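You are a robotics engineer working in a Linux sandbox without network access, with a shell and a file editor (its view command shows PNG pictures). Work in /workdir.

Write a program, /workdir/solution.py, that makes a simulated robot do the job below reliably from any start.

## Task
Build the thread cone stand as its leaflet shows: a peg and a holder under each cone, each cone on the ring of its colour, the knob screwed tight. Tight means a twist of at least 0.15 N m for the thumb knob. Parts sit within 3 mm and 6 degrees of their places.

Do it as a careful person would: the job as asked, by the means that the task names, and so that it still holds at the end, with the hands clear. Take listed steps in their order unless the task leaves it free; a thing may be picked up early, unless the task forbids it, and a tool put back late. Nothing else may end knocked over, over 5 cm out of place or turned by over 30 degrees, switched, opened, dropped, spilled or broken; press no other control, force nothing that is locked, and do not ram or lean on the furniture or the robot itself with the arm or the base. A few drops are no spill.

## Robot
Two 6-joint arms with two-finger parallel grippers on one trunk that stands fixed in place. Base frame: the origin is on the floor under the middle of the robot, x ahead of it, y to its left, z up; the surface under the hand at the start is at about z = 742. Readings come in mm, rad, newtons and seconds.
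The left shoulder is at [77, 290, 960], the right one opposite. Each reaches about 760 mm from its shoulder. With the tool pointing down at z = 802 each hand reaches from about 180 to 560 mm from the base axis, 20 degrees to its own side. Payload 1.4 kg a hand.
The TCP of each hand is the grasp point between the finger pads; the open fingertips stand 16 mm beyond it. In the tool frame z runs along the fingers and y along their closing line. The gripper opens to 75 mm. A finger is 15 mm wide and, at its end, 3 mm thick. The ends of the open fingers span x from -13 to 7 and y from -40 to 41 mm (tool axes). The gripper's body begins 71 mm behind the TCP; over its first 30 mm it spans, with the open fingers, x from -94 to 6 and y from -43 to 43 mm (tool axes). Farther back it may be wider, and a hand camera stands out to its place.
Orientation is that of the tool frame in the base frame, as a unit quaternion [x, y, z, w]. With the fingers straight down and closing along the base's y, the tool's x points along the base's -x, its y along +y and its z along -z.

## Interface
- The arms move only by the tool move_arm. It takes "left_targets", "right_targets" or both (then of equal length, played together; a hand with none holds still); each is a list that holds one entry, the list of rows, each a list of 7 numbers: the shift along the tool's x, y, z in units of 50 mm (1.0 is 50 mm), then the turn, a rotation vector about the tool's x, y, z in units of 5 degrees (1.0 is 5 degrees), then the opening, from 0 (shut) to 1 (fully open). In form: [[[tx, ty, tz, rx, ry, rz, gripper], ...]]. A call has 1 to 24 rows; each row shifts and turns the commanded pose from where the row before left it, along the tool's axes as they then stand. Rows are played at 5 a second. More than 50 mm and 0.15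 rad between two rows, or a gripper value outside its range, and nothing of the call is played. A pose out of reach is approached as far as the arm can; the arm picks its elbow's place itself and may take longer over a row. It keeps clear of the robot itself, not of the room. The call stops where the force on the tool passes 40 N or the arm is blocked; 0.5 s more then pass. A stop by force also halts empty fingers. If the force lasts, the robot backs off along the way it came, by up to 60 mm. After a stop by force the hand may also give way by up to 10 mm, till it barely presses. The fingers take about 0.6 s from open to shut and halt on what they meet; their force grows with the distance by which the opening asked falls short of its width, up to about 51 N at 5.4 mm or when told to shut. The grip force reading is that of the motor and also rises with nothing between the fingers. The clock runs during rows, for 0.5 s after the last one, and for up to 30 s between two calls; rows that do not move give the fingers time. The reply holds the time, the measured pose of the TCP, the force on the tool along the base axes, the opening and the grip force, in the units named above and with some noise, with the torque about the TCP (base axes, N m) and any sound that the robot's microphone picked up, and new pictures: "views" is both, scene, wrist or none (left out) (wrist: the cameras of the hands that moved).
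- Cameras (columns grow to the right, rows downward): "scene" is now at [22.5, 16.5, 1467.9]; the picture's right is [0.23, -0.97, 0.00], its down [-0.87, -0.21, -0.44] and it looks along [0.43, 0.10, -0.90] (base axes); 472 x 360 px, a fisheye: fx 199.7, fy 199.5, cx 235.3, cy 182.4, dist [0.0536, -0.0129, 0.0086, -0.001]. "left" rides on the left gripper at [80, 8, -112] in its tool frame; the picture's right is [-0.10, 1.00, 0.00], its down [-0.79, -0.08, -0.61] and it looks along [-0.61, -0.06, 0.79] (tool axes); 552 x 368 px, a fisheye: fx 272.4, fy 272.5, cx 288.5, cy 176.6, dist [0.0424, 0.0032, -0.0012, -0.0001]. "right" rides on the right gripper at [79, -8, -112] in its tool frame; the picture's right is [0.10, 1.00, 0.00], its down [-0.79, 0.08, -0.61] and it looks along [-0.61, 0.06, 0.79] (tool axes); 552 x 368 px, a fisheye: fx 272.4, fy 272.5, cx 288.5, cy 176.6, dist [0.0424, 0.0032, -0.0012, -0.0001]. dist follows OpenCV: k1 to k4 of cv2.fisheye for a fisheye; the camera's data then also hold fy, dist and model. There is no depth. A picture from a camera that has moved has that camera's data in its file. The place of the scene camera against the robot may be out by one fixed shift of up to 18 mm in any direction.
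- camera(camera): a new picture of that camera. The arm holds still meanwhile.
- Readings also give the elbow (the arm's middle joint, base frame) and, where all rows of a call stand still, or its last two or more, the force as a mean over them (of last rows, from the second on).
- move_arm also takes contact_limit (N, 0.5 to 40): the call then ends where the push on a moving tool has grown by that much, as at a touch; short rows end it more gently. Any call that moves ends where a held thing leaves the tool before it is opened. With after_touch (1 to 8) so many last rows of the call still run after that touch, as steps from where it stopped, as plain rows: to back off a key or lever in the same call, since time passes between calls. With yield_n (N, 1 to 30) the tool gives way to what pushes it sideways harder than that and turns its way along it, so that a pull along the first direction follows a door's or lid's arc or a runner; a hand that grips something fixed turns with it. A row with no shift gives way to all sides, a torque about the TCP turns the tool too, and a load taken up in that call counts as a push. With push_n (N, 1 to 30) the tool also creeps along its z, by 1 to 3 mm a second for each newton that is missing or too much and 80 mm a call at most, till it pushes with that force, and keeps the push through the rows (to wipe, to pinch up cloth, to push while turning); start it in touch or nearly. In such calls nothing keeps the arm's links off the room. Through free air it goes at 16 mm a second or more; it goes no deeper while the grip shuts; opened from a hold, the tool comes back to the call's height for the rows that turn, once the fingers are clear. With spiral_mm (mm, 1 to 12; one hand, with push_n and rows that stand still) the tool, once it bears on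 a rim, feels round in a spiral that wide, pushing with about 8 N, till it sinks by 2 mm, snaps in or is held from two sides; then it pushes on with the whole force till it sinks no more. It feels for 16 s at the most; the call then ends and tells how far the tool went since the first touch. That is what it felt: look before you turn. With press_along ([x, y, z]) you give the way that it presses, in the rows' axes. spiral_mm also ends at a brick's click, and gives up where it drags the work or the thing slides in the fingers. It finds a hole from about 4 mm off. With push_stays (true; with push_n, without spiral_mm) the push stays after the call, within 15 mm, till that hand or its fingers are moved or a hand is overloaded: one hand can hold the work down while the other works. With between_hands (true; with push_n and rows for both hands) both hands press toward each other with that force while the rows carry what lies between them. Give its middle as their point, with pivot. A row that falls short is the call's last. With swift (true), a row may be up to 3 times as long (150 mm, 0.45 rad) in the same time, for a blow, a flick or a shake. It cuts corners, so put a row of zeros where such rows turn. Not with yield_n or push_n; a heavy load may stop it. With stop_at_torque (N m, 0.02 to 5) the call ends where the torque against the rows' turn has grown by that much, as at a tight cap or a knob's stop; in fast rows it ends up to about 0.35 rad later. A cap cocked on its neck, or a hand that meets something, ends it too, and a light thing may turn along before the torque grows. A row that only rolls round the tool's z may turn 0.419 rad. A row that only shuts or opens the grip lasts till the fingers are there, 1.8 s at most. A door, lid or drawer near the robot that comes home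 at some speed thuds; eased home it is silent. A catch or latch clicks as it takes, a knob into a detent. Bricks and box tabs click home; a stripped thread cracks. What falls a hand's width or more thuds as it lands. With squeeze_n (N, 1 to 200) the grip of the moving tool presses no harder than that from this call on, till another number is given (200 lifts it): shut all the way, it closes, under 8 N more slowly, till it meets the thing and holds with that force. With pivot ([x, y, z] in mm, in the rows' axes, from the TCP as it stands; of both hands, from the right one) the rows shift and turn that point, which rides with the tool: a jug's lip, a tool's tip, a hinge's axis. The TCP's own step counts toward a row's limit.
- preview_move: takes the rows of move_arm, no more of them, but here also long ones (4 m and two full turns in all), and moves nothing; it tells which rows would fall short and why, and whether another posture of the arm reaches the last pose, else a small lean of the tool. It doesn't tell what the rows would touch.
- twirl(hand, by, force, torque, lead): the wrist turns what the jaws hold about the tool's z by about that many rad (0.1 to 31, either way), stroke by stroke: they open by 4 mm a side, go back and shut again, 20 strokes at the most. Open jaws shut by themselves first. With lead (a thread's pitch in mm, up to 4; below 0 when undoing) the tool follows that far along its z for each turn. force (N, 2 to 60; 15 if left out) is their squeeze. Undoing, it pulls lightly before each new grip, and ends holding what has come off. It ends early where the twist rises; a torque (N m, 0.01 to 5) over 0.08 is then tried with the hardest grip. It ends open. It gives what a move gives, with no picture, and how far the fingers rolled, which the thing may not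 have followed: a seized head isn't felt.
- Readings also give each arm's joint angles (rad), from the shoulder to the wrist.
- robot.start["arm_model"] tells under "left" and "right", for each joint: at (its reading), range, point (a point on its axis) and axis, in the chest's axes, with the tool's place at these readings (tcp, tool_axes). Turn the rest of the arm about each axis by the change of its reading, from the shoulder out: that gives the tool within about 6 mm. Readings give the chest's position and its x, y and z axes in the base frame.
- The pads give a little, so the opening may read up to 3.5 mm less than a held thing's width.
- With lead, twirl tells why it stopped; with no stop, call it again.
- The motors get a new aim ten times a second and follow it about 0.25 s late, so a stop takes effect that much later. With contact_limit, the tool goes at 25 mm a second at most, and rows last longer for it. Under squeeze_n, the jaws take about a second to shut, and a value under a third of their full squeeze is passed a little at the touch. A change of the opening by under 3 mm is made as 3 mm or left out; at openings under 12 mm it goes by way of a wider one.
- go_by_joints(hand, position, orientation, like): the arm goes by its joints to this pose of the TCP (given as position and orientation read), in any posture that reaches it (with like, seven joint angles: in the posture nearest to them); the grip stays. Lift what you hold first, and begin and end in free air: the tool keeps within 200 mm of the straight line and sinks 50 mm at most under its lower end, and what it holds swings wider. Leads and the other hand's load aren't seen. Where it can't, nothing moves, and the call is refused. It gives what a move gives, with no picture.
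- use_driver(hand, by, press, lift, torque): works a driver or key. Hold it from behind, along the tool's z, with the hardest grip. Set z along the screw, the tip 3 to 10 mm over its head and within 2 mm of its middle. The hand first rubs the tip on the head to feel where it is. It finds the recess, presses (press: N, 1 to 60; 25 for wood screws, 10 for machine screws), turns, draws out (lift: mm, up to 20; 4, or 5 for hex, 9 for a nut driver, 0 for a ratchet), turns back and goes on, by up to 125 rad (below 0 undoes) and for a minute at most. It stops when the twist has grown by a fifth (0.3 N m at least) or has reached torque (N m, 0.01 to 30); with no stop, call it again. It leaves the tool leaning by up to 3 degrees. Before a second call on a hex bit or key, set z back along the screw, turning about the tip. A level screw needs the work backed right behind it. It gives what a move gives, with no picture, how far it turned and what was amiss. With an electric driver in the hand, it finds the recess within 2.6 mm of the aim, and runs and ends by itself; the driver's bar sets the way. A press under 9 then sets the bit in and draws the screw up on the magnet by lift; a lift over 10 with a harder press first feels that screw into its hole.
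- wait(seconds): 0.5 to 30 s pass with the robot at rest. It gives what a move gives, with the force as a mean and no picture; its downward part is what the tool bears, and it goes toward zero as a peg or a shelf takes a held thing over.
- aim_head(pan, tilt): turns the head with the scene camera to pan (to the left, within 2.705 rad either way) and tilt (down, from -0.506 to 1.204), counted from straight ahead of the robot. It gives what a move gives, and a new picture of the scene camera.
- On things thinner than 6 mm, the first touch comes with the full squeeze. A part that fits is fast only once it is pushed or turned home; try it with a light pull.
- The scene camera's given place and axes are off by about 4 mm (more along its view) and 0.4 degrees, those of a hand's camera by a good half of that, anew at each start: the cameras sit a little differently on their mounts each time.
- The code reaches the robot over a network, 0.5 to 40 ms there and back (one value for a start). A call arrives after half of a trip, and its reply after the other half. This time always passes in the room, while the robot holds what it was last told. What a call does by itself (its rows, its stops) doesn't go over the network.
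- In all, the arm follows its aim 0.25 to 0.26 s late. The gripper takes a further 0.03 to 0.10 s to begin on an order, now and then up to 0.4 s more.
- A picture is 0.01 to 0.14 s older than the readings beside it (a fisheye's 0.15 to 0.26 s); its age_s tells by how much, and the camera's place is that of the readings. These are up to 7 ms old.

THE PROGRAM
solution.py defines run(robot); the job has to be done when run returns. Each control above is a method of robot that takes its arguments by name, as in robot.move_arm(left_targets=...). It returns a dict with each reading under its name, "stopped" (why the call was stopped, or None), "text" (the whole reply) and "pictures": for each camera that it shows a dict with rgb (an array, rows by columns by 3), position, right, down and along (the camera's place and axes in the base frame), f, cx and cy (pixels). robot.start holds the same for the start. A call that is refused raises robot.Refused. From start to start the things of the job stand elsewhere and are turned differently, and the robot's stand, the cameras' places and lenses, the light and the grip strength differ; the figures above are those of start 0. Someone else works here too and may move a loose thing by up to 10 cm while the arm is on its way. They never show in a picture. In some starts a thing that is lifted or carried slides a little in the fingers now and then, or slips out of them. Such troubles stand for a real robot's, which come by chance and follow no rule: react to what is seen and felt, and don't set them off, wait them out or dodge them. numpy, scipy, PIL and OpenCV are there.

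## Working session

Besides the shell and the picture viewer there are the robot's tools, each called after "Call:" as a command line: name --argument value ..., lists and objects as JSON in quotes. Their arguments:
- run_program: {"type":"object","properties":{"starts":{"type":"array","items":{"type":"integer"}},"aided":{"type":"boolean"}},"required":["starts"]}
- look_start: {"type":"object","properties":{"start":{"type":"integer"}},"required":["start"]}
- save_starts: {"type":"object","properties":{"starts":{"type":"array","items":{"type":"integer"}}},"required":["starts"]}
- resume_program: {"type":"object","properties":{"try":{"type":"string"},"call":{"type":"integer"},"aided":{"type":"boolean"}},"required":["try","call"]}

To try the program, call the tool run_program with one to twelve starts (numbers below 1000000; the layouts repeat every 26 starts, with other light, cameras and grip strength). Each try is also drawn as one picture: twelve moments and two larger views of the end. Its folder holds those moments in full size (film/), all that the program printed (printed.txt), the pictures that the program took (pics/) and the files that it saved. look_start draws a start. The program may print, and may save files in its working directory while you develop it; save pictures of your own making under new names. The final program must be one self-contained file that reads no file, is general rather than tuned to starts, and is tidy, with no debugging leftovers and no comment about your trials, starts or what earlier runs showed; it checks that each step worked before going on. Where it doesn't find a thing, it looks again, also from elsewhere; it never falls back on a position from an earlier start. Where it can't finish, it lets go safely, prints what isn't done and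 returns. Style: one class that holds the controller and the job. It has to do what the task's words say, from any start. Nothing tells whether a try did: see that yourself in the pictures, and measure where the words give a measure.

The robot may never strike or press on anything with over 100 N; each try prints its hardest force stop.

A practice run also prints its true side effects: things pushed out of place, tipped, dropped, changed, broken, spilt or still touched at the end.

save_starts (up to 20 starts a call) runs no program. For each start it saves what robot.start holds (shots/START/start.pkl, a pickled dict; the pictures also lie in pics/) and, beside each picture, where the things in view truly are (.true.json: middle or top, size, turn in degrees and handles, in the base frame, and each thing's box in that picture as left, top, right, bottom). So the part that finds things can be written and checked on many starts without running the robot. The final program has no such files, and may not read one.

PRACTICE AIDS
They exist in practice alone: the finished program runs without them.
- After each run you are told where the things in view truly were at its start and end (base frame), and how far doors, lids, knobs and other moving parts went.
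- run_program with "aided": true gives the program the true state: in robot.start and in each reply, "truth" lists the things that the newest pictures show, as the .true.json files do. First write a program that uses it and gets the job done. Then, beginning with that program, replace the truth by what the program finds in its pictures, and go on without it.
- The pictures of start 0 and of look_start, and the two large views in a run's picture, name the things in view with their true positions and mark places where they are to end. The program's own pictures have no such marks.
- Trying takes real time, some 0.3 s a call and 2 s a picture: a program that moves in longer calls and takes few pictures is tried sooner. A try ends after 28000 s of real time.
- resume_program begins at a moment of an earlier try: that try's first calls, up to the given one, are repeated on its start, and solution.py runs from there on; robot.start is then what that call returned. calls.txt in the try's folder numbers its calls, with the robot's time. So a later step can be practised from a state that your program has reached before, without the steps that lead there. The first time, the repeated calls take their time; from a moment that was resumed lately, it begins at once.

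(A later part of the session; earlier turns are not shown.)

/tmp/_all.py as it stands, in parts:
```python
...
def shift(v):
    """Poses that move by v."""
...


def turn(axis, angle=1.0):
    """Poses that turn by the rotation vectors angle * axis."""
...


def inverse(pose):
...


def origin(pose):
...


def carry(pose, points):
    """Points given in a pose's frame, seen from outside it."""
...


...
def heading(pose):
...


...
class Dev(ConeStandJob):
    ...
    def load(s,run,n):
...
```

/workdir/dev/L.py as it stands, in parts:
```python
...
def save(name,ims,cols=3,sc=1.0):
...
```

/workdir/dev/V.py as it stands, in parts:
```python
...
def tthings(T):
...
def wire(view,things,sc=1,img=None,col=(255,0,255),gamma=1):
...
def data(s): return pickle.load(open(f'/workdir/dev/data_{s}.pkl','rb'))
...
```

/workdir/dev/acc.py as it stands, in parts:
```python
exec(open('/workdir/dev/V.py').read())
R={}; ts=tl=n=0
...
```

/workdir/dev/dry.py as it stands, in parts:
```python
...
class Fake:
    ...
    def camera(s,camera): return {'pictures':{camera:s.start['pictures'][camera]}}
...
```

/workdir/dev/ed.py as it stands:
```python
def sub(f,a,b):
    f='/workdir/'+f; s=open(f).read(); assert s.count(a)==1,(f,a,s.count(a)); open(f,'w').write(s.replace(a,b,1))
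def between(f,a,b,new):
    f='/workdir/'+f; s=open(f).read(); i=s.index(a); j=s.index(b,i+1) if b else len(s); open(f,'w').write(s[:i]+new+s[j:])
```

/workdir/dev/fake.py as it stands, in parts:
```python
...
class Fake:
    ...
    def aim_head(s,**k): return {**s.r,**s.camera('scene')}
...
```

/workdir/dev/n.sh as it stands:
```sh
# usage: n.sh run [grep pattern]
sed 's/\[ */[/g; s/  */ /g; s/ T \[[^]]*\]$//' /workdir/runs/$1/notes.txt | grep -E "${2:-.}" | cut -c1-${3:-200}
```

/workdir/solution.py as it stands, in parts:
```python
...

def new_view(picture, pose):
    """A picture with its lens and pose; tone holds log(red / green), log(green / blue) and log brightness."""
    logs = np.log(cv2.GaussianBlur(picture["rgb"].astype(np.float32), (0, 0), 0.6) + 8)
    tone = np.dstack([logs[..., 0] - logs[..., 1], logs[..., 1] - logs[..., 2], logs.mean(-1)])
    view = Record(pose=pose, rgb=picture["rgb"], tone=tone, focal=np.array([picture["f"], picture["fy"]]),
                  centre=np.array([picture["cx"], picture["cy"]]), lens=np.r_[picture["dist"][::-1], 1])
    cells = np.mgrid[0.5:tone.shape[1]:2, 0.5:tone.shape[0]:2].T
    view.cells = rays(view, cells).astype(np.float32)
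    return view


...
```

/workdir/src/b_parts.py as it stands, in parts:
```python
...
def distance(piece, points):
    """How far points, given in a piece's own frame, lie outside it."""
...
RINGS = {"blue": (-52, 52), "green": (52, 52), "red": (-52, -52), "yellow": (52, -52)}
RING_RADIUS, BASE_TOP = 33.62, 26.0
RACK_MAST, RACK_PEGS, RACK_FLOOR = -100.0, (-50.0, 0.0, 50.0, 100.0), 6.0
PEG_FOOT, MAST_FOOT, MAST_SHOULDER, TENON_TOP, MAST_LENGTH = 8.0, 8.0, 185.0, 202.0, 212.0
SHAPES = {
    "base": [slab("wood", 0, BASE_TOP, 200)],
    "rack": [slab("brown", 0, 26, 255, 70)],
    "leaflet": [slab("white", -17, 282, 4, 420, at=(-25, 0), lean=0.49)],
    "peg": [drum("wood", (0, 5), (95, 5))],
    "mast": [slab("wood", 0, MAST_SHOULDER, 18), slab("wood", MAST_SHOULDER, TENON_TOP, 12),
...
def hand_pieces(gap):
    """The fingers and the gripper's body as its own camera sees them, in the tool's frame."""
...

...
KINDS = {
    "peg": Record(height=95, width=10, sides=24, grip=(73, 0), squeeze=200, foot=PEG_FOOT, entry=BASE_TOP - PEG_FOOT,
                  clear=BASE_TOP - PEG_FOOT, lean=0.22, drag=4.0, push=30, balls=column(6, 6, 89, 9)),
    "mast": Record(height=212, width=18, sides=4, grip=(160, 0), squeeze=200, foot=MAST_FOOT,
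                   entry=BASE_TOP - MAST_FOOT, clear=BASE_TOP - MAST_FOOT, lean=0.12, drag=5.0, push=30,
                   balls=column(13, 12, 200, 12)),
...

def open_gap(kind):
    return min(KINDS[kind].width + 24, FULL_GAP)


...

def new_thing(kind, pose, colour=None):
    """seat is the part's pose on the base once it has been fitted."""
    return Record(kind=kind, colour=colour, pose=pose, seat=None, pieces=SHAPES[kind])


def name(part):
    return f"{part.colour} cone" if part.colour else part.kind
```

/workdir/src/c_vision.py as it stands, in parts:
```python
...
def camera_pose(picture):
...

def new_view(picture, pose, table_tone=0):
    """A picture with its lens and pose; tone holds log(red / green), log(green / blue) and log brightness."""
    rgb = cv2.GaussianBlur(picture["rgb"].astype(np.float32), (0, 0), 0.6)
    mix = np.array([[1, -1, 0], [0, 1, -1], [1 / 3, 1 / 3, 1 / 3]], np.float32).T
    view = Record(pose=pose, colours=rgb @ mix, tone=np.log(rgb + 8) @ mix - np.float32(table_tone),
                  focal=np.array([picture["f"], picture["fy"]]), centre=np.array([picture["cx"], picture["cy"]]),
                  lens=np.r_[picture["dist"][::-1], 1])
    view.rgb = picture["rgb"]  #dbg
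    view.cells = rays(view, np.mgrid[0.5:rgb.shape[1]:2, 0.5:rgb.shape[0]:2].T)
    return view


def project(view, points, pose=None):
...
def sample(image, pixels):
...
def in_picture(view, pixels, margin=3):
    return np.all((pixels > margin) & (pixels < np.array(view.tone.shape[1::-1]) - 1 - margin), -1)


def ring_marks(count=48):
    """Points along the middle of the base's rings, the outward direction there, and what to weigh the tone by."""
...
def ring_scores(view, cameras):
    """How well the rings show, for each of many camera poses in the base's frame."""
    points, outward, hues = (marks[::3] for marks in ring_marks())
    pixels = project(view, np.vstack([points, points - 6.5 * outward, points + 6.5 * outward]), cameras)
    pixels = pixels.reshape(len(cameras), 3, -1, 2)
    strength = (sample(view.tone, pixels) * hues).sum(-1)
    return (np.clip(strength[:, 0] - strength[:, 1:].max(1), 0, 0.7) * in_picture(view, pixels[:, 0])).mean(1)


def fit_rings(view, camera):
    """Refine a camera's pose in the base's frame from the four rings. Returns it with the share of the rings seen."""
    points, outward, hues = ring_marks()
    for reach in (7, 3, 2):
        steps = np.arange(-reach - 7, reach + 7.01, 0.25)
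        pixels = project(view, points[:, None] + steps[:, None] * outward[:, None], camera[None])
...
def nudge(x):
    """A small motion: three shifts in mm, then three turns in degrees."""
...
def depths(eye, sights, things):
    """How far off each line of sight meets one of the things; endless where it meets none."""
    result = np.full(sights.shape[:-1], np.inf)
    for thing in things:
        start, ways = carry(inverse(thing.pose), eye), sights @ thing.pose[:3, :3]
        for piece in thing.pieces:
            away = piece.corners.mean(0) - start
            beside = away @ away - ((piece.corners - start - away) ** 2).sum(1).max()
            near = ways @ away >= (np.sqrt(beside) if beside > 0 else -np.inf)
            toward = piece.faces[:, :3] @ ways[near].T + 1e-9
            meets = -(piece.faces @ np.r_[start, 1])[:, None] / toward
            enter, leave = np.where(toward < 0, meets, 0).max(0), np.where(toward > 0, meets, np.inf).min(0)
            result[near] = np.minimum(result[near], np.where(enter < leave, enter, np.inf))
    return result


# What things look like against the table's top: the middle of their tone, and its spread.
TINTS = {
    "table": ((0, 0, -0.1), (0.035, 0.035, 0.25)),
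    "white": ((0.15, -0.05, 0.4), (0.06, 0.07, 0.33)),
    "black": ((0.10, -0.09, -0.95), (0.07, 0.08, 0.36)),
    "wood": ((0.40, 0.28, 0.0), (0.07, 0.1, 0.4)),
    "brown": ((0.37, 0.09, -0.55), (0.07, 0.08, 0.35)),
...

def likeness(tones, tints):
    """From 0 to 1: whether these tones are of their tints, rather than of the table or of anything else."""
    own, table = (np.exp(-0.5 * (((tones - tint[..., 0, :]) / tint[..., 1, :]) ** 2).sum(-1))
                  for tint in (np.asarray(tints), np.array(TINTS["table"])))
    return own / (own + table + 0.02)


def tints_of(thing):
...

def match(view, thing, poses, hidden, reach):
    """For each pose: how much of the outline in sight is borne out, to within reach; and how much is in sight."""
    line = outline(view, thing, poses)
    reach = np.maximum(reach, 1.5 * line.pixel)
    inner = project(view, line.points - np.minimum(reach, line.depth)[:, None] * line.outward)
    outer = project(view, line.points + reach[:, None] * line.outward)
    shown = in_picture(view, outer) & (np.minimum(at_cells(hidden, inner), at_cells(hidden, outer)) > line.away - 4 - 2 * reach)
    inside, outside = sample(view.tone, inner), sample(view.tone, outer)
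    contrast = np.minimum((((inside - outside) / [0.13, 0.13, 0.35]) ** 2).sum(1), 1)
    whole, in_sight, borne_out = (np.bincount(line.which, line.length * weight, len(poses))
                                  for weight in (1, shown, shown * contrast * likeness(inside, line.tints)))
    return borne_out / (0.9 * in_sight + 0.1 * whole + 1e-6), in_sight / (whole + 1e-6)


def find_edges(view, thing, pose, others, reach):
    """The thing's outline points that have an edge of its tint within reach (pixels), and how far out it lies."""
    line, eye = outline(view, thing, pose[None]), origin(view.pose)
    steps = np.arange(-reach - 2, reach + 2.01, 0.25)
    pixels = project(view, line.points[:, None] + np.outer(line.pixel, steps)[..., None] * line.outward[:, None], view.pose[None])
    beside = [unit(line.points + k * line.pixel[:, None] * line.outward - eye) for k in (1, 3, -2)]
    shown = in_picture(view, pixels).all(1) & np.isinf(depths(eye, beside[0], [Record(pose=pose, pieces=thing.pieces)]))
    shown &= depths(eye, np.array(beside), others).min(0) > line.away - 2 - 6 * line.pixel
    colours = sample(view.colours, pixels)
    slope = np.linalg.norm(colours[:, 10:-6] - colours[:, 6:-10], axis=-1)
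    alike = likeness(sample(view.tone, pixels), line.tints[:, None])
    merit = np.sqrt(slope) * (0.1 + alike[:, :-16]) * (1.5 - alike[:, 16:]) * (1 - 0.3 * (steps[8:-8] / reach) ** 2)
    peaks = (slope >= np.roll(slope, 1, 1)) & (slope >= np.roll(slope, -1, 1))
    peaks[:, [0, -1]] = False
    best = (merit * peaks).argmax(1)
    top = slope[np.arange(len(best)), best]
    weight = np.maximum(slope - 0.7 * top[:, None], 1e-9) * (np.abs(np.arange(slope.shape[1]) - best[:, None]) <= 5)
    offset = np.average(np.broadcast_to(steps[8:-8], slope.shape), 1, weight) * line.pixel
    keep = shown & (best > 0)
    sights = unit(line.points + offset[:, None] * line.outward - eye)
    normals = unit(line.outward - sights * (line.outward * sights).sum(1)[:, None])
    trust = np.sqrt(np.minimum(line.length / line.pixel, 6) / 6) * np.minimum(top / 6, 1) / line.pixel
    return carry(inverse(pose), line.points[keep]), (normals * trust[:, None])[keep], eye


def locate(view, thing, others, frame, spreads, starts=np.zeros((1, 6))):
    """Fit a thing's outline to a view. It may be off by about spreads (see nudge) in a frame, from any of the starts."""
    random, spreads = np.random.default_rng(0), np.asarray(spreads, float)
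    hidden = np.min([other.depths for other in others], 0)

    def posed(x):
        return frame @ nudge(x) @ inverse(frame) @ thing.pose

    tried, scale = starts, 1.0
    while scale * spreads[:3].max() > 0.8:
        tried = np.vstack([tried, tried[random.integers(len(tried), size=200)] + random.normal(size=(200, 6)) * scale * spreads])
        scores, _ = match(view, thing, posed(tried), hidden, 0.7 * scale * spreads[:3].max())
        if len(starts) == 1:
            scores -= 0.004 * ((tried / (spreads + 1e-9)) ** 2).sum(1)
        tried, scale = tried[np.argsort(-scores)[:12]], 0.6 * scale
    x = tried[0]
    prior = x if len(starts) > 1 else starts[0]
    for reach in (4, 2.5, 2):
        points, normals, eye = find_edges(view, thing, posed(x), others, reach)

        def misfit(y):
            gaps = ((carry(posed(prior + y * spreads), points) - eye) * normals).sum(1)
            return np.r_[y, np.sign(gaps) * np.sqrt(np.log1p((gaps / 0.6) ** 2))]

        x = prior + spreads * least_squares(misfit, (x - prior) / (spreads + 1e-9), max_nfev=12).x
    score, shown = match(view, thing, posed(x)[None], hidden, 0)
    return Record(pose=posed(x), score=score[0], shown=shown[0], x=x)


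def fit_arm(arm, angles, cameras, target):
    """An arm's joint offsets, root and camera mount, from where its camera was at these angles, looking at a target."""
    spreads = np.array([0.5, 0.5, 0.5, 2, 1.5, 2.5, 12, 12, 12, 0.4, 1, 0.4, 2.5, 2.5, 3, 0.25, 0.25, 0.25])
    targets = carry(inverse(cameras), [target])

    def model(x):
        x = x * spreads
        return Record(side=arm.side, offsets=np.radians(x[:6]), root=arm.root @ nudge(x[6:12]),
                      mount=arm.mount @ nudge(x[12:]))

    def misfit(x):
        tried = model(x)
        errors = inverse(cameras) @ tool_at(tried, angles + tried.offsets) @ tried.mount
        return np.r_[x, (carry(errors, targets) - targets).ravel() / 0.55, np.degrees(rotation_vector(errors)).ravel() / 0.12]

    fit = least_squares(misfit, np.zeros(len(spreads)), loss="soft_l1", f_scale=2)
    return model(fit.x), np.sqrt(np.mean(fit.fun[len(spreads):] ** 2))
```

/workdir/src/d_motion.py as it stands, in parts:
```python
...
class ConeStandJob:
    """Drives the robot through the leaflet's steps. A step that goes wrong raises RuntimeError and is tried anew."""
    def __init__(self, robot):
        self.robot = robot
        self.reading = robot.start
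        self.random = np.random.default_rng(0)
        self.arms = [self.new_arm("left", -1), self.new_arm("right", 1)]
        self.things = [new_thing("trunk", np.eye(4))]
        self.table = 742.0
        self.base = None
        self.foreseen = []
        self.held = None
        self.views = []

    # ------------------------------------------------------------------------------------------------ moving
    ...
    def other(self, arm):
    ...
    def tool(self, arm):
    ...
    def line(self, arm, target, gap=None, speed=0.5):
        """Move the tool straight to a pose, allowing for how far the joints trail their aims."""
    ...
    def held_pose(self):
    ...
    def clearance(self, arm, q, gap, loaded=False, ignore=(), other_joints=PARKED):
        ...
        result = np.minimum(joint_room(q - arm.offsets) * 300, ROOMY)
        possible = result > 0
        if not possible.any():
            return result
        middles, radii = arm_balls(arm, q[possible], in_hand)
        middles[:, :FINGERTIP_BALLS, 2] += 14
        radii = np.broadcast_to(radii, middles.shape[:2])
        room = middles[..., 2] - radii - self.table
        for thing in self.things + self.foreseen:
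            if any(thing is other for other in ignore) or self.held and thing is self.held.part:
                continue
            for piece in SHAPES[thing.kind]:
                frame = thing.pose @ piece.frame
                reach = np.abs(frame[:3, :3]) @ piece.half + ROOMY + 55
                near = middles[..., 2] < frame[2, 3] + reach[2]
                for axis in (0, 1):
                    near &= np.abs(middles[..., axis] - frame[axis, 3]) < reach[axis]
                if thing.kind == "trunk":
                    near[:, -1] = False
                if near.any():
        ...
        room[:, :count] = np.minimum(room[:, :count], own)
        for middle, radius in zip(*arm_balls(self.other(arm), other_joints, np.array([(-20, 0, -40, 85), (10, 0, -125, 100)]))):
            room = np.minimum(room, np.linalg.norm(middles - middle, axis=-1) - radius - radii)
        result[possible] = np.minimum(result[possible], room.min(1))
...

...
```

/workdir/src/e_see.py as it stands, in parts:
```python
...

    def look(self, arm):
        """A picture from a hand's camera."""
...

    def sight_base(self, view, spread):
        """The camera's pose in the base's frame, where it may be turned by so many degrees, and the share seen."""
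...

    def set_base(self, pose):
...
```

```bash
cd /workdir; sh dev/n.sh 016_start11 '=====|hover|touch|drag|upright|push|eased|slid|VERIFY|MISSED' 130 | sed 's/^ *[0-9]* [0-9.]* //' | awk 'NR<=25 || (NR>=49 && NR<=72) || NR>=125' | head -90
```

```text
===== peg left 0.00 25.41 [470.2 199.3 745.9] blue
hover [-6.2 -0. 9.4] rot [-8.5 -10.1 -0. ] F [3.1, -2.2, 0.7]
touch [-2.3 -0. 0.1] rot [-8. -9.4 0.1] F [-1.1, 1.9, 3.4]
drag [7.5 -0.2 -3.9] rot [-7.1 -8.5 -0. ] F [0.6, -1.5, 4.1]
upright [4.9 1.1 -3.4] rot [-0.1 0.9 -0.1] F [-0.9, 1.6, 5.3]
push 10 [-4.7 2.2 9. ] rot [-0.2 0.2 -0.1] F [-0.5, 0.2, 9.4]
push 15 [-4.2 2.4 2. ] rot [-0.1 0.3 0.1] F [0.8, -1.1, 13.4]
push 21 [-4.4 2.6 0.5] rot [-0.1 0.1 0.2] F [3.9, -2.8, 22.0]
push 25 [-3.9 2.7 -1.3] rot [-0.3 0.1 0.3] F [1.0, -1.1, 24.0]
push 30 [-3.9 3.6 -13.5] rot [0.1 0.4 0.3] F [1.1, -0.8, 27.2]
eased [-1.7 2.1 -9.1] rot [-0.5 -0.1 0.3] F [0.2, -1.0, 4.3]
VERIFY peg [-0.6 -1.4 -5. ] tilt 2 base [361.0, 4.0, 753.0] -100.00
===== peg left 10.00 41.50 [473.9 299.3 745.9] green
hover [-3.6 -0.8 7.9] rot [-8.2 -9.8 0.1] F [-0.9, 1.9, 0.9]
touch [-3.2 0.9 0.6] rot [-8.2 -9.7 -0. ] F [1.3, -1.9, 3.9]
drag [6. 0.7 -4.5] rot [-7.3 -8.8 -0.2] F [-0.2, 1.0, 2.8]
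upright [3.6 -1.2 -4. ] rot [0.8 0.2 0.1] F [-2.7, 2.2, 3.1]
push 10 [-3.1 3.6 8. ] rot [0.5 -0.1 -0.1] F [-4.4, 3.2, 5.9]
push 15 [-3.1 3.5 1.2] rot [0.3 -0.2 -0. ] F [1.1, -0.8, 13.2]
push 21 [-3.5 3.4 -0.3] rot [0.2 -0.2 -0.1] F [1.0, -1.0, 18.9]
push 25 [-3.9 3.4 -3.5] rot [0.3 -0.2 -0.4] F [-0.7, 1.1, 23.9]
push 30 [-4.4 3.8 -11.1] rot [0.3 -0.2 -0.2] F [0.0, -0.9, 26.9]
eased [-0.9 0.4 -5.1] rot [-0.4 -0.9 -0.2] F [1.3, -1.2, 2.0]
VERIFY peg [-0.8 -2.4 -5. ] tilt 3 base [361.0, 4.0, 753.0] -100.00
===== peg left 10.00 45.68 [475.7 349.3 745.9] red
===== mast left 20.00 44.19 [467.4 149.3 746.2] None
hover [-5.3 0.9 7.8] rot [1. 6.9 -0.2] F [1.4, -0.8, -0.2]
touch [-2.5 -0.9 -3.4] rot [1.1 6.4 0.3] F [1.7, -0.8, 1.1]
drag [2.4 0.9 -4.8] rot [1.7 6.3 0.3] F [-3.5, 1.5, 0.0]
upright [-0.5 -1.1 -16.6] rot [0.6 0.8 0.3] F [2.5, -1.6, -0.4]
push 10 [-1.5 -0.6 -4.4] rot [0.2 0.3 0.2] F [0.8, -1.1, 8.7]
push 15 [-2.5 0.1 -5.6] rot [0.1 0.3 0.3] F [0.9, 0.3, 14.7]
push 21 [-4.1 0.4 -6.4] rot [0.2 0.2 0.3] F [-0.2, 1.0, 20.9]
push 25 [-7.2 3. -8.7] rot [0.5 0.5 0.5] F [-1.5, 0.5, 22.8]
push 30 [-9.9 4.8 -13.2] rot [0.4 0.5 0.2] F [0.1, 0.6, 27.1]
eased [-0. -1.9 -4. ] rot [-1.1 -1.5 0.5] F [-1.2, 1.4, 2.1]
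VERIFY mast [0. 0. -4.5] tilt 0 base [361.0, 4.0, 753.0] -100.00
===== holder left -20.00 33.20 [249.5 390.5 740.2] blue
hover [4.5 0.2 7.2] rot [12.1 -2.1 0.3] F [0.9, -0.1, 0.3]
touch [1.2 -1.2 -5. ] rot [13.5 -1.7 -0.3] F [-1.3, 0.9, 2.1]
drag [-7.4 -0.7 -5.8] rot [14.3 -1.9 0.2] F [-0.4, -1.2, 2.7]
upright [-1.5 1.5 -5.7] rot [0.6 -0.2 0.2] F [5.1, -1.3, 5.4]
slid [6.3 -17.9 69.4] rot [-9.4 0.2 -0.5] F [-4.5, 7.2, 23.6]
push 8 [2.2 -14.8 71. ] rot [0.4 1.2 -0.3] F [0.5, 0.5, 12.3]
push 12 [0.9 -14.2 70.6] rot [0.5 0.8 -0.2] F [-0.7, -0.4, 12.3]
eased [0.7 -15.5 72.9] rot [-0.3 0.3 -0.2] F [0.2, 0.5, 4.0]
VERIFY holder [30.6 6.2 6. ] tilt 99 base [361.0, 4.0, 753.0] -100.00
===== holder right 40.00 31.19 [354.7 176. 738.1] green
hover [4.1 -1.7 10.2] rot [-10.1 -8. 0.2] F [0.0, 0.1, 1.1]
upright [7.2 3.7 -15.6] rot [-0.7 2.3 0.3] F [-1.3, -1.4, 0.4]
push 8 [-8.2 -2.5 -0.1] rot [0.4 0.8 0.1] F [0.6, 1.1, 8.8]
push 12 [-9.3 -2.9 -0.9] rot [0.1 0.8 0.2] F [0.1, -0.6, 10.1]
eased [-8.2 -2. 1.4] rot [0.3 -0.4 0.1] F [0.3, -1.4, 1.0]
VERIFY cross [0.2 -1. 0.5] tilt 0 base [361.0, 4.0, 753.0] -100.00
===== knob left 20.00 41.24 [384.9 278. 739.9] None
hover [2.7 -0.6 2.1] rot [5. 11. -0.2] F [1.1, -2.3, 0.9]
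touch [8. -0.2 -3.5] rot [4.5 9.6 -0.2] F [-0.5, 1.4, -0.3]
drag [-1.6 -0.8 -4. ] rot [5.3 11. -0.3] F [1.8, -0.8, 1.1]
upright [-9.7 1.1 -5.9] rot [0.8 2.2 -0.3] F [2.0, -2.2, 5.9]
```

```bash
cd /workdir; cat dev/m2.py | sed -n '15,40p'; for r in 018 019; do echo == $r; sh dev/n.sh ${r}_start11 '.' 190 | head -24; done
```

```text
    job.look(hand); T={tkind(t):t for t in job.robot.truth}
    job.note('   TRUE',tag,*[(k,T[k]['centre'],T[k]['yaw'],T[k]['tilt']) for k in('knob','cross','base') if k in T],[ (a,b) for a,b in T.get('knob',{}).items() if a not in('name','centre','size','yaw','tilt','foot_top_z','box')])
def main(job):
    job.load('016_start11',371)
    for t in job.things:
        if t.seat is not None: t.seat[2,3]=KINDS[t.kind].foot
    job.set_base(job.base.pose)
    knob=[t for t in job.things if t.kind=='knob'][0]; goal=job.base.pose@shift(KINDS['knob'].foot*Z); hand='left'
    run,tilt,y0,y1,G=strokes(job,hand,goal,np.radians([20])); job.note('best',run*5,np.degrees(tilt))
    sc,tools=job.rate_picks(hand,knob,knob.pose,np.array([tilt])); job.pick(hand,knob,inverse(knob.pose)@tools[0,sc[0].argmax()])
    job.held.pose=job.held.pose@turn(Z,heading(inverse(job.held.pose))-heading(G))
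    g=goal@turn(Z,y0); tool=inverse(job.held.pose)
    job.travel(hand,joints_for(hand,shift(30*Z)@g@tool)); job.line(hand,shift(15*Z)@g@tool); job.settle(hand,shift(15*Z)@g@tool,0.7); show(job,hand,'hover'); job.trace('hover',g,X)
    job.bear([(shift(z*Z)@g,-f*Z) for z,f in((12,0),(9,0),(7,0),(6,1),(6,2),(6,3),(6,4))]); job.trace('down',g,X); show(job,hand,'down')
    z=6
    for k in range(7):
        for part in np.array_split(np.linspace(y0,y1,int((y0-y1)/0.12)+2)[1:],2):
            job.bear([(shift(z*Z)@goal@turn(Z,y),-3*Z) for y in part]); job.trace('turn',goal@turn(Z,part[-1]),X); job.note('      T',job.reading[hand+'_torque'],job.reading[hand+'_finger_gap'])
        show(job,hand,'stroke')
        job.move(hand,[job.joints(hand)],hold=0); job.move(hand,gap=46,hold=2); job.lag[hand]=np.zeros(6)
        job.follow(hand,joints_for(hand,shift(z*Z)@goal@turn(Z,np.linspace(y1,y0,12)[1:])@tool)); job.settle(hand,shift(z*Z)@g@tool,1)
        show(job,hand,'back')
        job.move(hand,gap=0,hold=3,squeeze_n=15); job.trace('grip',g,X)
== 018
 372 633.5 left 0.00 40
 372 633.5 left 10.00 165
 372 633.5 left 20.00 165
 372 633.5 left 30.00 165
 372 633.5 left 40.00 165
 372 633.5 best 165 10.00
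 378 649.1 at grip [0.3 0.1 -1.3]
 379 650.4 gap 28.50 54.60
 381 652.4 hold err [-0.9 -0.5 -0.2] tilt 1 0.58 gap 28.50 
 382 655.2 TEXT ['left hand out of reach, approached as far as the arm can: row 11 (row 11: joint 4 at its end (1 is at the shoulder); short by 9.0 mm and 0.017 rad)']
 383 656.1 TEXT ['left hand out of reach, approached as far as the arm can: row 2 (row 2: joint 4 at its end (1 is at the shoulder); short by 6.0 mm and 0.0 rad)']
 383 656.1 Traceback (most recent call last):
 File "solution.py", line 985, in run
 try: main(job)
 ~~~~^^^^^
 File "solution.py", line 1014, in main
 job.travel(hand,joints_for(hand,shift(30*Z)@g@tool)); job.line(hand,shift(15*Z)@g@tool); job.settle(hand,shift(15*Z)@g@tool,0.7); show(job,hand,'hover'); job.trace('hover',g,X)
 ~~~~~~~~~~^^^^^^^^^^^^^^^^^^^^^^^^^^^^^^^^^^^^^^^^^^
 File "solution.py", line 464, in travel
 self.follow(hand, self.route(hand, goal, gap), gap)
 ~~~~~~~~~~~^^^^^^^^^^^^^^^^^^^^^^^^^^^^^^^^^^^^^^^^
 File "solution.py", line 458, in follow
 raise RuntimeError(f"the {hand} arm could not get where it was sent")
RuntimeError: the left arm could not get where it was sent
== 019
 372 633.5 left 20.00 145
 372 633.5 best 145 20.00
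 380 650.8 at grip [0.1 0.4 -0.4]
 381 652.1 gap 28.50 53.80
 383 654.1 hold err [-0.6 -0.7 0.3] tilt 0 0.45 gap 28.50 
 387 660.3 TRUE hover ('knob', [359.0, 4.0, 973.0], 70.0, 1) ('cross', [360.0, 4.0, 942.0], 170.0, 0) ('base', [361.0, 4.0, 753.0], -100.0, 0) []
 387 660.3 hover [-0.4 -0.6 15.1] rot [0. -0.3 -0.1] F [1.4, -1.8, 0.6]
 388 662.5 down [0.4 -1.5 10.1] rot [-0.4 -0.6 0. ] F [0.9, -1.6, 5.9]
 389 662.5 TRUE down ('knob', [359.0, 3.0, 969.0], 70.0, 0) ('cross', [361.0, 4.0, 942.0], 170.0, 0) ('base', [361.0, 4.0, 753.0], -100.0, 0) []
 390 665.5 turn [0.8 -2. 10.4] rot [-0.4 -0.7 0.3] F [-0.3, 0.1, 3.2]
 390 665.5 T [0.0, -0.03, 0.01] 28.50
 391 668.2 turn [-1.4 0.3 7. ] rot [0. 0.1 0.4] F [-2.2, 1.7, 0.7]
 391 668.2 T [-0.01, 0.04, 0.05] 28.50
 392 668.2 TRUE stroke ('knob', [359.0, 4.0, 966.0], -70.0, 1) ('cross', [359.0, 4.0, 942.0], 169.0, 1) ('base', [361.0, 4.0, 753.0], -100.0, 0) []
 396 675.1 TRUE back ('knob', [361.0, 4.0, 966.0], -70.0, 0) ('cross', [361.0, 4.0, 942.0], 169.0, 0) ('base', [361.0, 4.0, 753.0], -100.0, 0) []
 397 677.5 grip [0.7 0.1 5. ] rot [-0.1 -0.3 0.2] F [0.3, 0.0, 0.0]
 398 680.4 turn [0.4 -1.3 4.3] rot [0.2 -0.1 0.4] F [-1.0, 0.3, 2.8]
 398 680.4 T [-0.06, -0.02, 0.06] 29.60
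 399 683.2 turn [0.7 -0.9 3.9] rot [0.4 0.2 0.4] F [-4.1, 3.4, 0.3]
 399 683.2 T [-0.03, -0.08, 0.06] 29.60
 400 683.2 TRUE stroke ('knob', [361.0, 2.0, 966.0], 151.0, 0) ('cross', [361.0, 3.0, 942.0], 168.0, 0) ('base', [361.0, 4.0, 753.0], -100.0, 0) []
 404 690.1 TRUE back ('knob', [361.0, 4.0, 966.0], 151.0, 0) ('cross', [361.0, 4.0, 942.0], 168.0, 0) ('base', [361.0, 4.0, 753.0], -100.0, 0) []
 405 692.5 grip [0.3 -0. 5.2] rot [-0.3 -0.2 0.1] F [1.9, -1.4, 1.3]
 406 695.4 turn [0.2 -1.6 4.5] rot [0.5 0. 0.5] F [-1.1, 1.1, 1.5]
```

```bash
cd /workdir; python - <<'E'
exec(open('dev/ed.py').read())
sub('src/c_vision.py','''    return np.all((pixels > margin) & (pixels < np.array(view.tone.shape[1::-1]) - 1 - margin), -1)''','''    half = np.array(view.tone.shape[1::-1]) / 2 - 0.5
    off = np.abs(pixels - half) + margin
    return np.all(off < half, -1) & (np.linalg.norm(off / view.focal, axis=-1) < 1.09)''')
sub('src/c_vision.py','def new_view(picture, pose, table_tone=0):','def new_view(picture, pose):')
sub('src/c_vision.py',' @ mix - np.float32(table_tone),',' @ mix, layers={},')
sub('src/c_vision.py','''# What things look like''','''def depth_map(view, things):
    """For each cell of 2 x 2 pixels, how far off the nearest of the things is."""
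    keys = [(thing.kind, thing.pose.tobytes()) for thing in things]
    view.layers.update({key: depths(origin(view.pose), view.cells, [thing])
                        for key, thing in zip(keys, things) if key not in view.layers})
    return np.min([view.layers[key] for key in keys], 0)


def on_level(view, height):
    """Where each cell's line of sight comes down to a height."""
    return origin(view.pose) + view.cells * (height - view.pose[2, 3]) / np.minimum(view.cells[..., 2:], -1e-3)


# What things look like''')
sub('src/c_vision.py','def match(view, thing, poses, hidden, reach):','def match(view, thing, poses, hidden, reach=0):')
between('src/c_vision.py','def locate','def fit_arm','''def seek(view, thing, others, frame, spreads, starts=None):
    """The pose at which a thing's outline suits a view best. It is tried with nudges in a frame, about spreads wide."""
    random, spreads, hidden = np.random.default_rng(0), np.asarray(spreads, float), depth_map(view, others)
    tried, scale = np.zeros((1, 6)) if starts is None else starts, 1.0
    while True:
        reach = 0.7 * scale * spreads[:3].max()
        tried = np.vstack([tried, tried[random.integers(len(tried), size=150)] + random.normal(size=(150, 6)) * scale * spreads])
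        scores = match(view, thing, frame @ nudge(tried) @ inverse(frame) @ thing.pose, hidden, reach)[0]
        if starts is None:
            scores -= 0.004 * ((tried / (spreads + 1e-9)) ** 2).sum(1)
        tried, scale = tried[np.argsort(-scores)[:12]], 0.65 * scale
        if reach < 0.8:
            return tried[0]


def locate(view, thing, others, frame, spreads, starts=None):
    """As seek, then fitted to the picture's edges; with how much of its outline is borne out, and is in sight."""
    spreads, x = np.asarray(spreads, float), seek(view, thing, others, frame, spreads, starts)
    expected = np.zeros(6) if starts is None else x

    def posed(y):
        return frame @ nudge(expected + y[:6] * spreads) @ inverse(frame) @ thing.pose

    def misfit(y):
        """The last of the unknowns is how much all edges seem to lie outward."""
        gaps = trust * (((carry(posed(y), points) - origin(view.pose)) * normals).sum(1) + 0.3 * y[6])
        return np.r_[y, np.sign(gaps) * np.sqrt(np.log1p((gaps / 0.6) ** 2))]

    y = np.r_[(x - expected) / (spreads + 1e-9), 0]
    for reach in (4, 2.5, 2):
        points, normals, trust = find_edges(view, thing, posed(y), others, reach)
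        y = least_squares(misfit, y, max_nfev=10).x
    score, shown = match(view, thing, posed(y)[None], depth_map(view, others))
    return Record(pose=posed(y), score=score[0], shown=shown[0])


''')
sub('src/c_vision.py','''np.minimum(top / 6, 1) / line.pixel
    return carry(inverse(pose), line.points[keep]), (normals * trust[:, None])[keep], eye''','''np.minimum(top / 6, 1)
    return carry(inverse(pose), line.points[keep]), (normals / line.pixel[:, None])[keep], trust[keep]''')
sub('src/c_vision.py','''    """The thing's outline points that have an edge of its tint within reach (pixels), and how far out it lies."""''','''    """Outline points with an edge within reach (pixels), the planes through eye and edge, and their weights."""''')
sub('src/c_vision.py','''    return (np.clip(strength[:, 0] - strength[:, 1:].max(1), 0, 0.7) * in_picture(view, pixels[:, 0])).mean(1)
''','''    return (np.clip(strength[:, 0] - strength[:, 1:].max(1), 0, 0.7) * in_picture(view, pixels[:, 0])).mean(1)


def turned_to_rings(view, pose):
    """Of the four poses that give the base the same outline, the one that puts each ring's colour in its place."""
    poses, (points, _, hues) = pose @ turn(Z, np.arange(4) * np.pi / 2), ring_marks()
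    return poses[(sample(view.tone, project(view, points, inverse(poses) @ view.pose)) * hues).sum((1, 2)).argmax()]
''')
between('src/b_parts.py','def new_thing','def name','''def new_thing(kind, pose=None, colour=None):
    """pose is None while the thing is missing; seen_from is how near it has been seen; seat is its place on the base."""
    return Record(kind=kind, colour=colour, pieces=SHAPES[kind], pose=pose, seen_from=np.inf, seat=None)


def corners(thing):
    return np.vstack([piece.corners for piece in thing.pieces])


def middle(thing):
    return carry(thing.pose, (corners(thing).min(0) + corners(thing).max(0)) / 2)


def room_at(points, things):
    """How far the points lie outside the nearest of the things."""
    return np.min([distance(piece, carry(inverse(thing.pose @ piece.frame), points))
                   for thing in things for piece in thing.pieces], 0)


def resting_poses(thing):
    """The ways in which a thing can rest on a floor, with its middle over the origin."""
    for tip in KINDS[thing.kind].rests if thing.kind in KINDS else [0]:
        points = carry(turn(Y, np.radians(tip)), corners(thing))
        yield shift(-np.r_[(points.min(0) + points.max(0))[:2] / 2, points[:, 2].min()]) @ turn(Y, np.radians(tip))


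''')
for k,r in (('peg','[90]'),('mast','[90]'),('holder','[0, 94]'),('cone','[0, 94]'),('cross','[0, 180]'),('knob','[0, 90, 180]')):
    sub('src/b_parts.py',f'"{k}": Record(',f'"{k}": Record(rests={r}, ')
sub('src/d_motion.py','''        self.things = [new_thing("trunk", np.eye(4))]
        self.table = 742.0
        self.base = None
''','''        self.trunk, self.base, self.rack = new_thing("trunk", np.eye(4)), new_thing("base"), new_thing("rack")
        self.things = [self.trunk, self.base, new_thing("leaflet"), self.rack]
        self.things += [new_thing("cone", colour=colour) for colour in RINGS]
        self.things += [new_thing(kind) for kind in ["mast"] + ["peg"] * 4 + ["cross"] + ["holder"] * 4 + ["knob"]]
        self.table = 742.0
        self.table_tones = {}
''')
sub('src/d_motion.py','        self.views = []\n','')
sub('src/d_motion.py','for thing in self.things + self.foreseen:','for thing in self.known() + self.foreseen:')
sub('src/d_motion.py','for piece in SHAPES[thing.kind]:','for piece in thing.pieces:')
sub('src/d_motion.py','for middle, radius in zip(*arm_balls','for ball, radius in zip(*arm_balls')
sub('src/d_motion.py','middles - middle,','middles - ball,')
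between('src/e_see.py','    def look(','    def sight_base','''    def known(self, but=None):
        return [thing for thing in self.things if thing.pose is not None and thing is not but]

    def missing(self):
        return [thing for thing in self.things if thing.pose is None]

    def balance(self, camera, view, hands):
        """Set a view's tones against those of the table's top, as this camera has seen it so far."""
        view.hands = hands
        bare = on_table(on_level(view, self.table), -150) & np.isinf(depth_map(view, self.known() + hands))
        self.table_tones.setdefault(camera, []).append(view.tone[::2, ::2][bare][::20])
        view.tone = view.tone - np.median(np.vstack(self.table_tones[camera]), 0)
        return view

    def look(self, arm):
        """A picture from a hand's camera."""
        picture = self.robot.camera(camera=arm.name)["pictures"][arm.name]
        if self.held:
            self.held.part.pose = self.held_pose()
        hand = Record(kind="hand", pose=self.tool(arm), pieces=hand_pieces(self.reading[arm.name + "_finger_gap"]))
        return self.balance(arm.name, new_view(picture, hand.pose @ arm.mount), [hand])

    def look_from_head(self, pan):
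        picture = self.robot.aim_head(pan=pan, tilt=1.0)["pictures"]["scene"]
        return self.balance("scene", new_view(picture, camera_pose(picture)), [])

    def place(self, view, thing, pose):
        """Note where a view shows a thing."""
        if thing is self.base:
            self.set_base(pose)
        thing.pose = pose
        thing.seen_from = np.linalg.norm(middle(thing) - origin(view.pose))

    def track(self, view, thing):
        """Correct a thing's place from a view that shows it well, or count it as missing if it isn't there."""
        others, away = self.known(thing) + view.hands, np.linalg.norm(middle(thing) - origin(view.pose))
        (score,), (shown,) = match(view, thing, thing.pose[None], depth_map(view, others))
        if shown < 0.5 or away > 0.9 * thing.seen_from and score > FOUND:
            return
        found = locate(view, thing, others, shift(middle(thing)), [7, 7, 0, 0, 0, 0 if thing.kind == "mast" else 3])
        if found.score > FOUND and (away < 1.2 * thing.seen_from or np.linalg.norm(origin(found.pose - thing.pose)) > away / 50):
            self.place(view, thing, found.pose)
        elif found.score < GONE and shown > 0.7:
            self.note('LOST', name(thing), origin(thing.pose), found.score, shown, away)  #dbg
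            thing.pose = None

    def guesses(self, view, thing):
        """Where a missing thing may be: each guess is a pose, and the nudges of it that the picture's tints suggest."""
        if self.rack.pose is not None:
            for x in {"peg": RACK_SLOTS, "mast": RACK_SLOTS[::4]}.get(thing.kind, ()):
                yield self.rack.pose @ shift([x, 0, RACK_FLOOR]), None
        tint = tints_of(thing)[0]
        alike = [other for other in self.known() + view.hands if other.pieces[0].tint in (tint, None)]
        seeds = (likeness(view.tone[::2, ::2], TINTS[tint]) > 0.6) & np.isinf(depth_map(view, alike))
        for floor in (0, BASE_TOP) if thing.kind in KINDS else (0,):
            for rest in resting_poses(thing):
                pose = shift((self.table + floor) * Z) @ rest
                spots = on_level(view, middle(new_thing(thing.kind, pose))[2])[seeds] * [1, 1, 0]
                spots = spots[on_table(spots) & ((room_at(spots + (self.table + 20) * Z, self.known()) < 0) == bool(floor))]
                if len(spots) > 1:
                    spots = spots[self.random.integers(len(spots), size=min(1200, 15 * len(spots)))]
                    yield pose, np.c_[spots, np.outer(self.random.uniform(-180, 180, len(spots)), Z)]

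    def search(self, view, thing):
        """Look for a missing thing all over a view."""
        others, best = self.known() + view.hands, Record(score=FOUND, pose=None)
        for pose, starts in self.guesses(view, thing):
            guess = new_thing(thing.kind, pose, thing.colour)
            wide = 1.3 * np.ptp(corners(thing), axis=0).max() ** 0.5
            spreads = [4, 4, 0, 0, 0, 0] if starts is None else [wide, wide, 0, 0, 0, 15]
            found = locate(view, guess, others, shift(middle(guess)), spreads, starts)
            guess.pose = found.pose
            found.score -= 0.05 * (pose[2, 2] < 0.9) + 0.05 * (carry(pose, corners(thing))[:, 2].min() > self.table + 20)
            if found.score > best.score and found.shown > 0.5 and room_at(middle(guess), self.known()) > 3:
                best = found
        if best.pose is not None:
            self.place(view, thing, turned_to_rings(view, best.pose) if thing is self.base else best.pose)
            self.note('FOUND', name(thing), middle(thing), best.pose[2, 2], best.score, best.shown)  #dbg

    def take_stock(self, view):
        """Bring what is known of the loose things up to date with a view."""
        for thing in self.known(self.trunk):
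            if thing.seat is None and thing.kind != "leaflet":
                self.track(view, thing)
        absent = set()
        for thing in self.missing():
            if name(thing) not in absent:
                self.search(view, thing)
            if thing.pose is None:
                absent.add(name(thing))

''')
sub('src/b_parts.py','RACK_MAST, RACK_PEGS, RACK_FLOOR = -100.0, (-50.0, 0.0, 50.0, 100.0), 6.0','RACK_SLOTS, RACK_FLOOR = (-100, -50, 0, 50, 100), 6.0')
sub('src/b_parts.py','def open_gap','''def on_table(points, margin=0):
    """Whether the points lie over the part of the table that the arms can work on."""
    return (np.abs(points[..., 0] - 460) < 340 + margin) & (np.abs(points[..., 1]) < 640 + margin)


def open_gap''')
sub('src/c_vision.py','''

def likeness''','''FOUND, GONE = 0.45, 0.3  # shares of its outline that are borne out, for a thing to count as there or as not there


def likeness''')
E
cat > dev/st.py <<'E'
exec(open('/workdir/dev/V.py').read())
ims=[]
def report(j,T,d,tag):
    o=[]
    for t in j.things[1:]:
        if t.pose is None: o.append(name(t)+':MISSING'); continue
        c=[u for u in T if u.kind==t.kind and u.colour==t.colour]
        if not c: continue
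        u=min(c,key=lambda u:np.linalg.norm(middle(u)-middle(t))); e=np.linalg.norm((middle(t)-middle(u)-d)[:2])
        o.append(f"{t.kind[:2]}{e:.0f}"+('T' if t.pose[2,2]<.9 else '')+(f"/{np.degrees(heading(inverse(u.pose)@t.pose)):.0f}" if t.kind=='base' else '')+(f"({SC[id(t)]:.2f})".replace('0.','.') if id(t) in SC else ''))
    print(tag,*o); SC.clear()
for s in eval(sys.argv[1]):
    D=data(s); st=pickle.load(open(f'/workdir/shots/{s%26}/start.pkl','rb')); j=ConeStandJob(Record(start=st)); SC={}
    def note(*a):
        if a[0]=='FOUND': SC[id([t for t in j.known() if np.allclose(middle(t),a[2])][0])]=a[4]
        else: print(*a)
    j.note=note
    T=tthings(laythings(s%26)); t0=time.time(); v=j.balance('scene',new_view(D[0]['pic'],D[0]['pose']),[]); j.take_stock(v)
    d=origin(j.base.pose-[t for t in T if t.kind=='base'][0].pose); report(j,T,d,f'{s} {time.time()-t0:.1f}s')
    ims.append(wire(v,j.known(j.trunk),3)[210:840,210:1230])
    for t in j.known(j.trunk): t.pose=shift(-d)@t.pose
    j.table-=d[2]; t0=time.time()
    for i in (17,18,19,20,23,24,25,26):
        x=D[i]; j.take_stock(j.balance(x['cam'],new_view(x['pic'],x['pose']),[Record(kind='hand',pose=x['tool'],pieces=hand_pieces(x['gap']))]))
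    report(j,T,0,f'   {time.time()-t0:.1f}s')
save('a',ims[:4],2,.85)
E
python dev/st.py STARTS
```

```text
27 12.2s ba0/1(.87) co7(.80) co5(.72) co5(.72) co5(.64) ma5(.87) pe6(.68) pe8(.61) pe301T(.67) pe8(.60) cr7(.60) ho2(.98) ho4(.97) ho2(.97) holder:MISSING kn302(.91)
   6.1s ba1/0 co5 co3 co5 co1 ma1 pe1 pe2 pe304T pe1 cr4 ho3 ho4 ho3 ho2(.87) kn302
29 10.4s ba0/0(.80) co2(.77) co4(.73) co2(.68) yellow cone:MISSING ma7(.78) pe10(.55) peg:MISSING peg:MISSING peg:MISSING cross:MISSING ho5(.95) ho2(.94) ho4(.92) ho8(.90) kn391(.94)
   34.1s ba2/0 co1 co19 co19 yellow cone:MISSING ma2 pe3 pe3(.87) pe4(.87) pe2(.87) cross:MISSING ho2 ho3 ho1 ho4 kn388
33 12.0s ba0/-0(.76) co4(.78) co7(.68) co5(.70) co7(.56) ma3(.79) pe4(.62) pe4(.59) pe3(.56) pe4(.56) cross:MISSING ho5(.96) ho2(.97) ho4(.95) holder:MISSING kn5(.90)
   10.5s ba1/-0 co5 co3 co7 co9 ma3 pe2 pe1 pe1 pe2 cr2(.90) ho2 ho1 ho4 ho1(.91) kn5
35 12.5s ba0/0(.92) co3(.73) co5(.78) co5(.70) co3(.64) ma5(.86) pe3(.54) pe363T(.68) pe4(.52) pe4(.48) cross:MISSING ho4(.97) ho5(.97) ho3(.97) ho4(.96) kn555(.95)
   26.9s ba1/-0 co6 co3 co3 co6 ma1 pe2 pe356T pe2 pe3 cross:MISSING ho2 ho2 ho2 ho3 kn559
38 12.0s ba0/-0(.86) co22(.58) co4(.62) co7(.69) co6(.67) ma88T(.85) pe47(.73) pe315T(.70) pe4(.54) pe4(.50) cr7(.68) ho7(.95) ho8(.95) ho3(.95) ho3(.94) kn5(.98)
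   6.3s ba2/0 co7 co5 co8 co6 ma88T pe64 pe305T pe3 pe3 cr3 ho2 ho8 ho1 ho2 kn2
40 11.3s ba0/0(.95) co9(.77) co9(.68) co7(.69) co10(.61) ma3(.85) pe4(.68) pe4(.66) pe231T(.71) pe5(.60) cr5(.68) ho3(.97) ho5(.97) ho6(.96) ho2(.96) kn7(.93)
   4.5s ba1/-0 co7 co7 co19 co4 ma1 pe2 pe2 pe226T pe2 cr5 ho1 ho1 ho1 ho1 kn1
48 11.6s ba0/0(.83) co2(.80) co3(.73) co1(.73) co1(.58) ma12(.92) pe10(.74) pe10(.63) pe26T(.63) pe11(.53) cr11T(.74) ho7(.97) ho8(.97) ho1(.96) ho7(.93) kn5(.97)
   5.2s ba3/0 co1 co2 co7 co5 ma0 pe1 pe2 pe33T pe1 cr17T ho1 ho0 ho3 ho0 kn3
```

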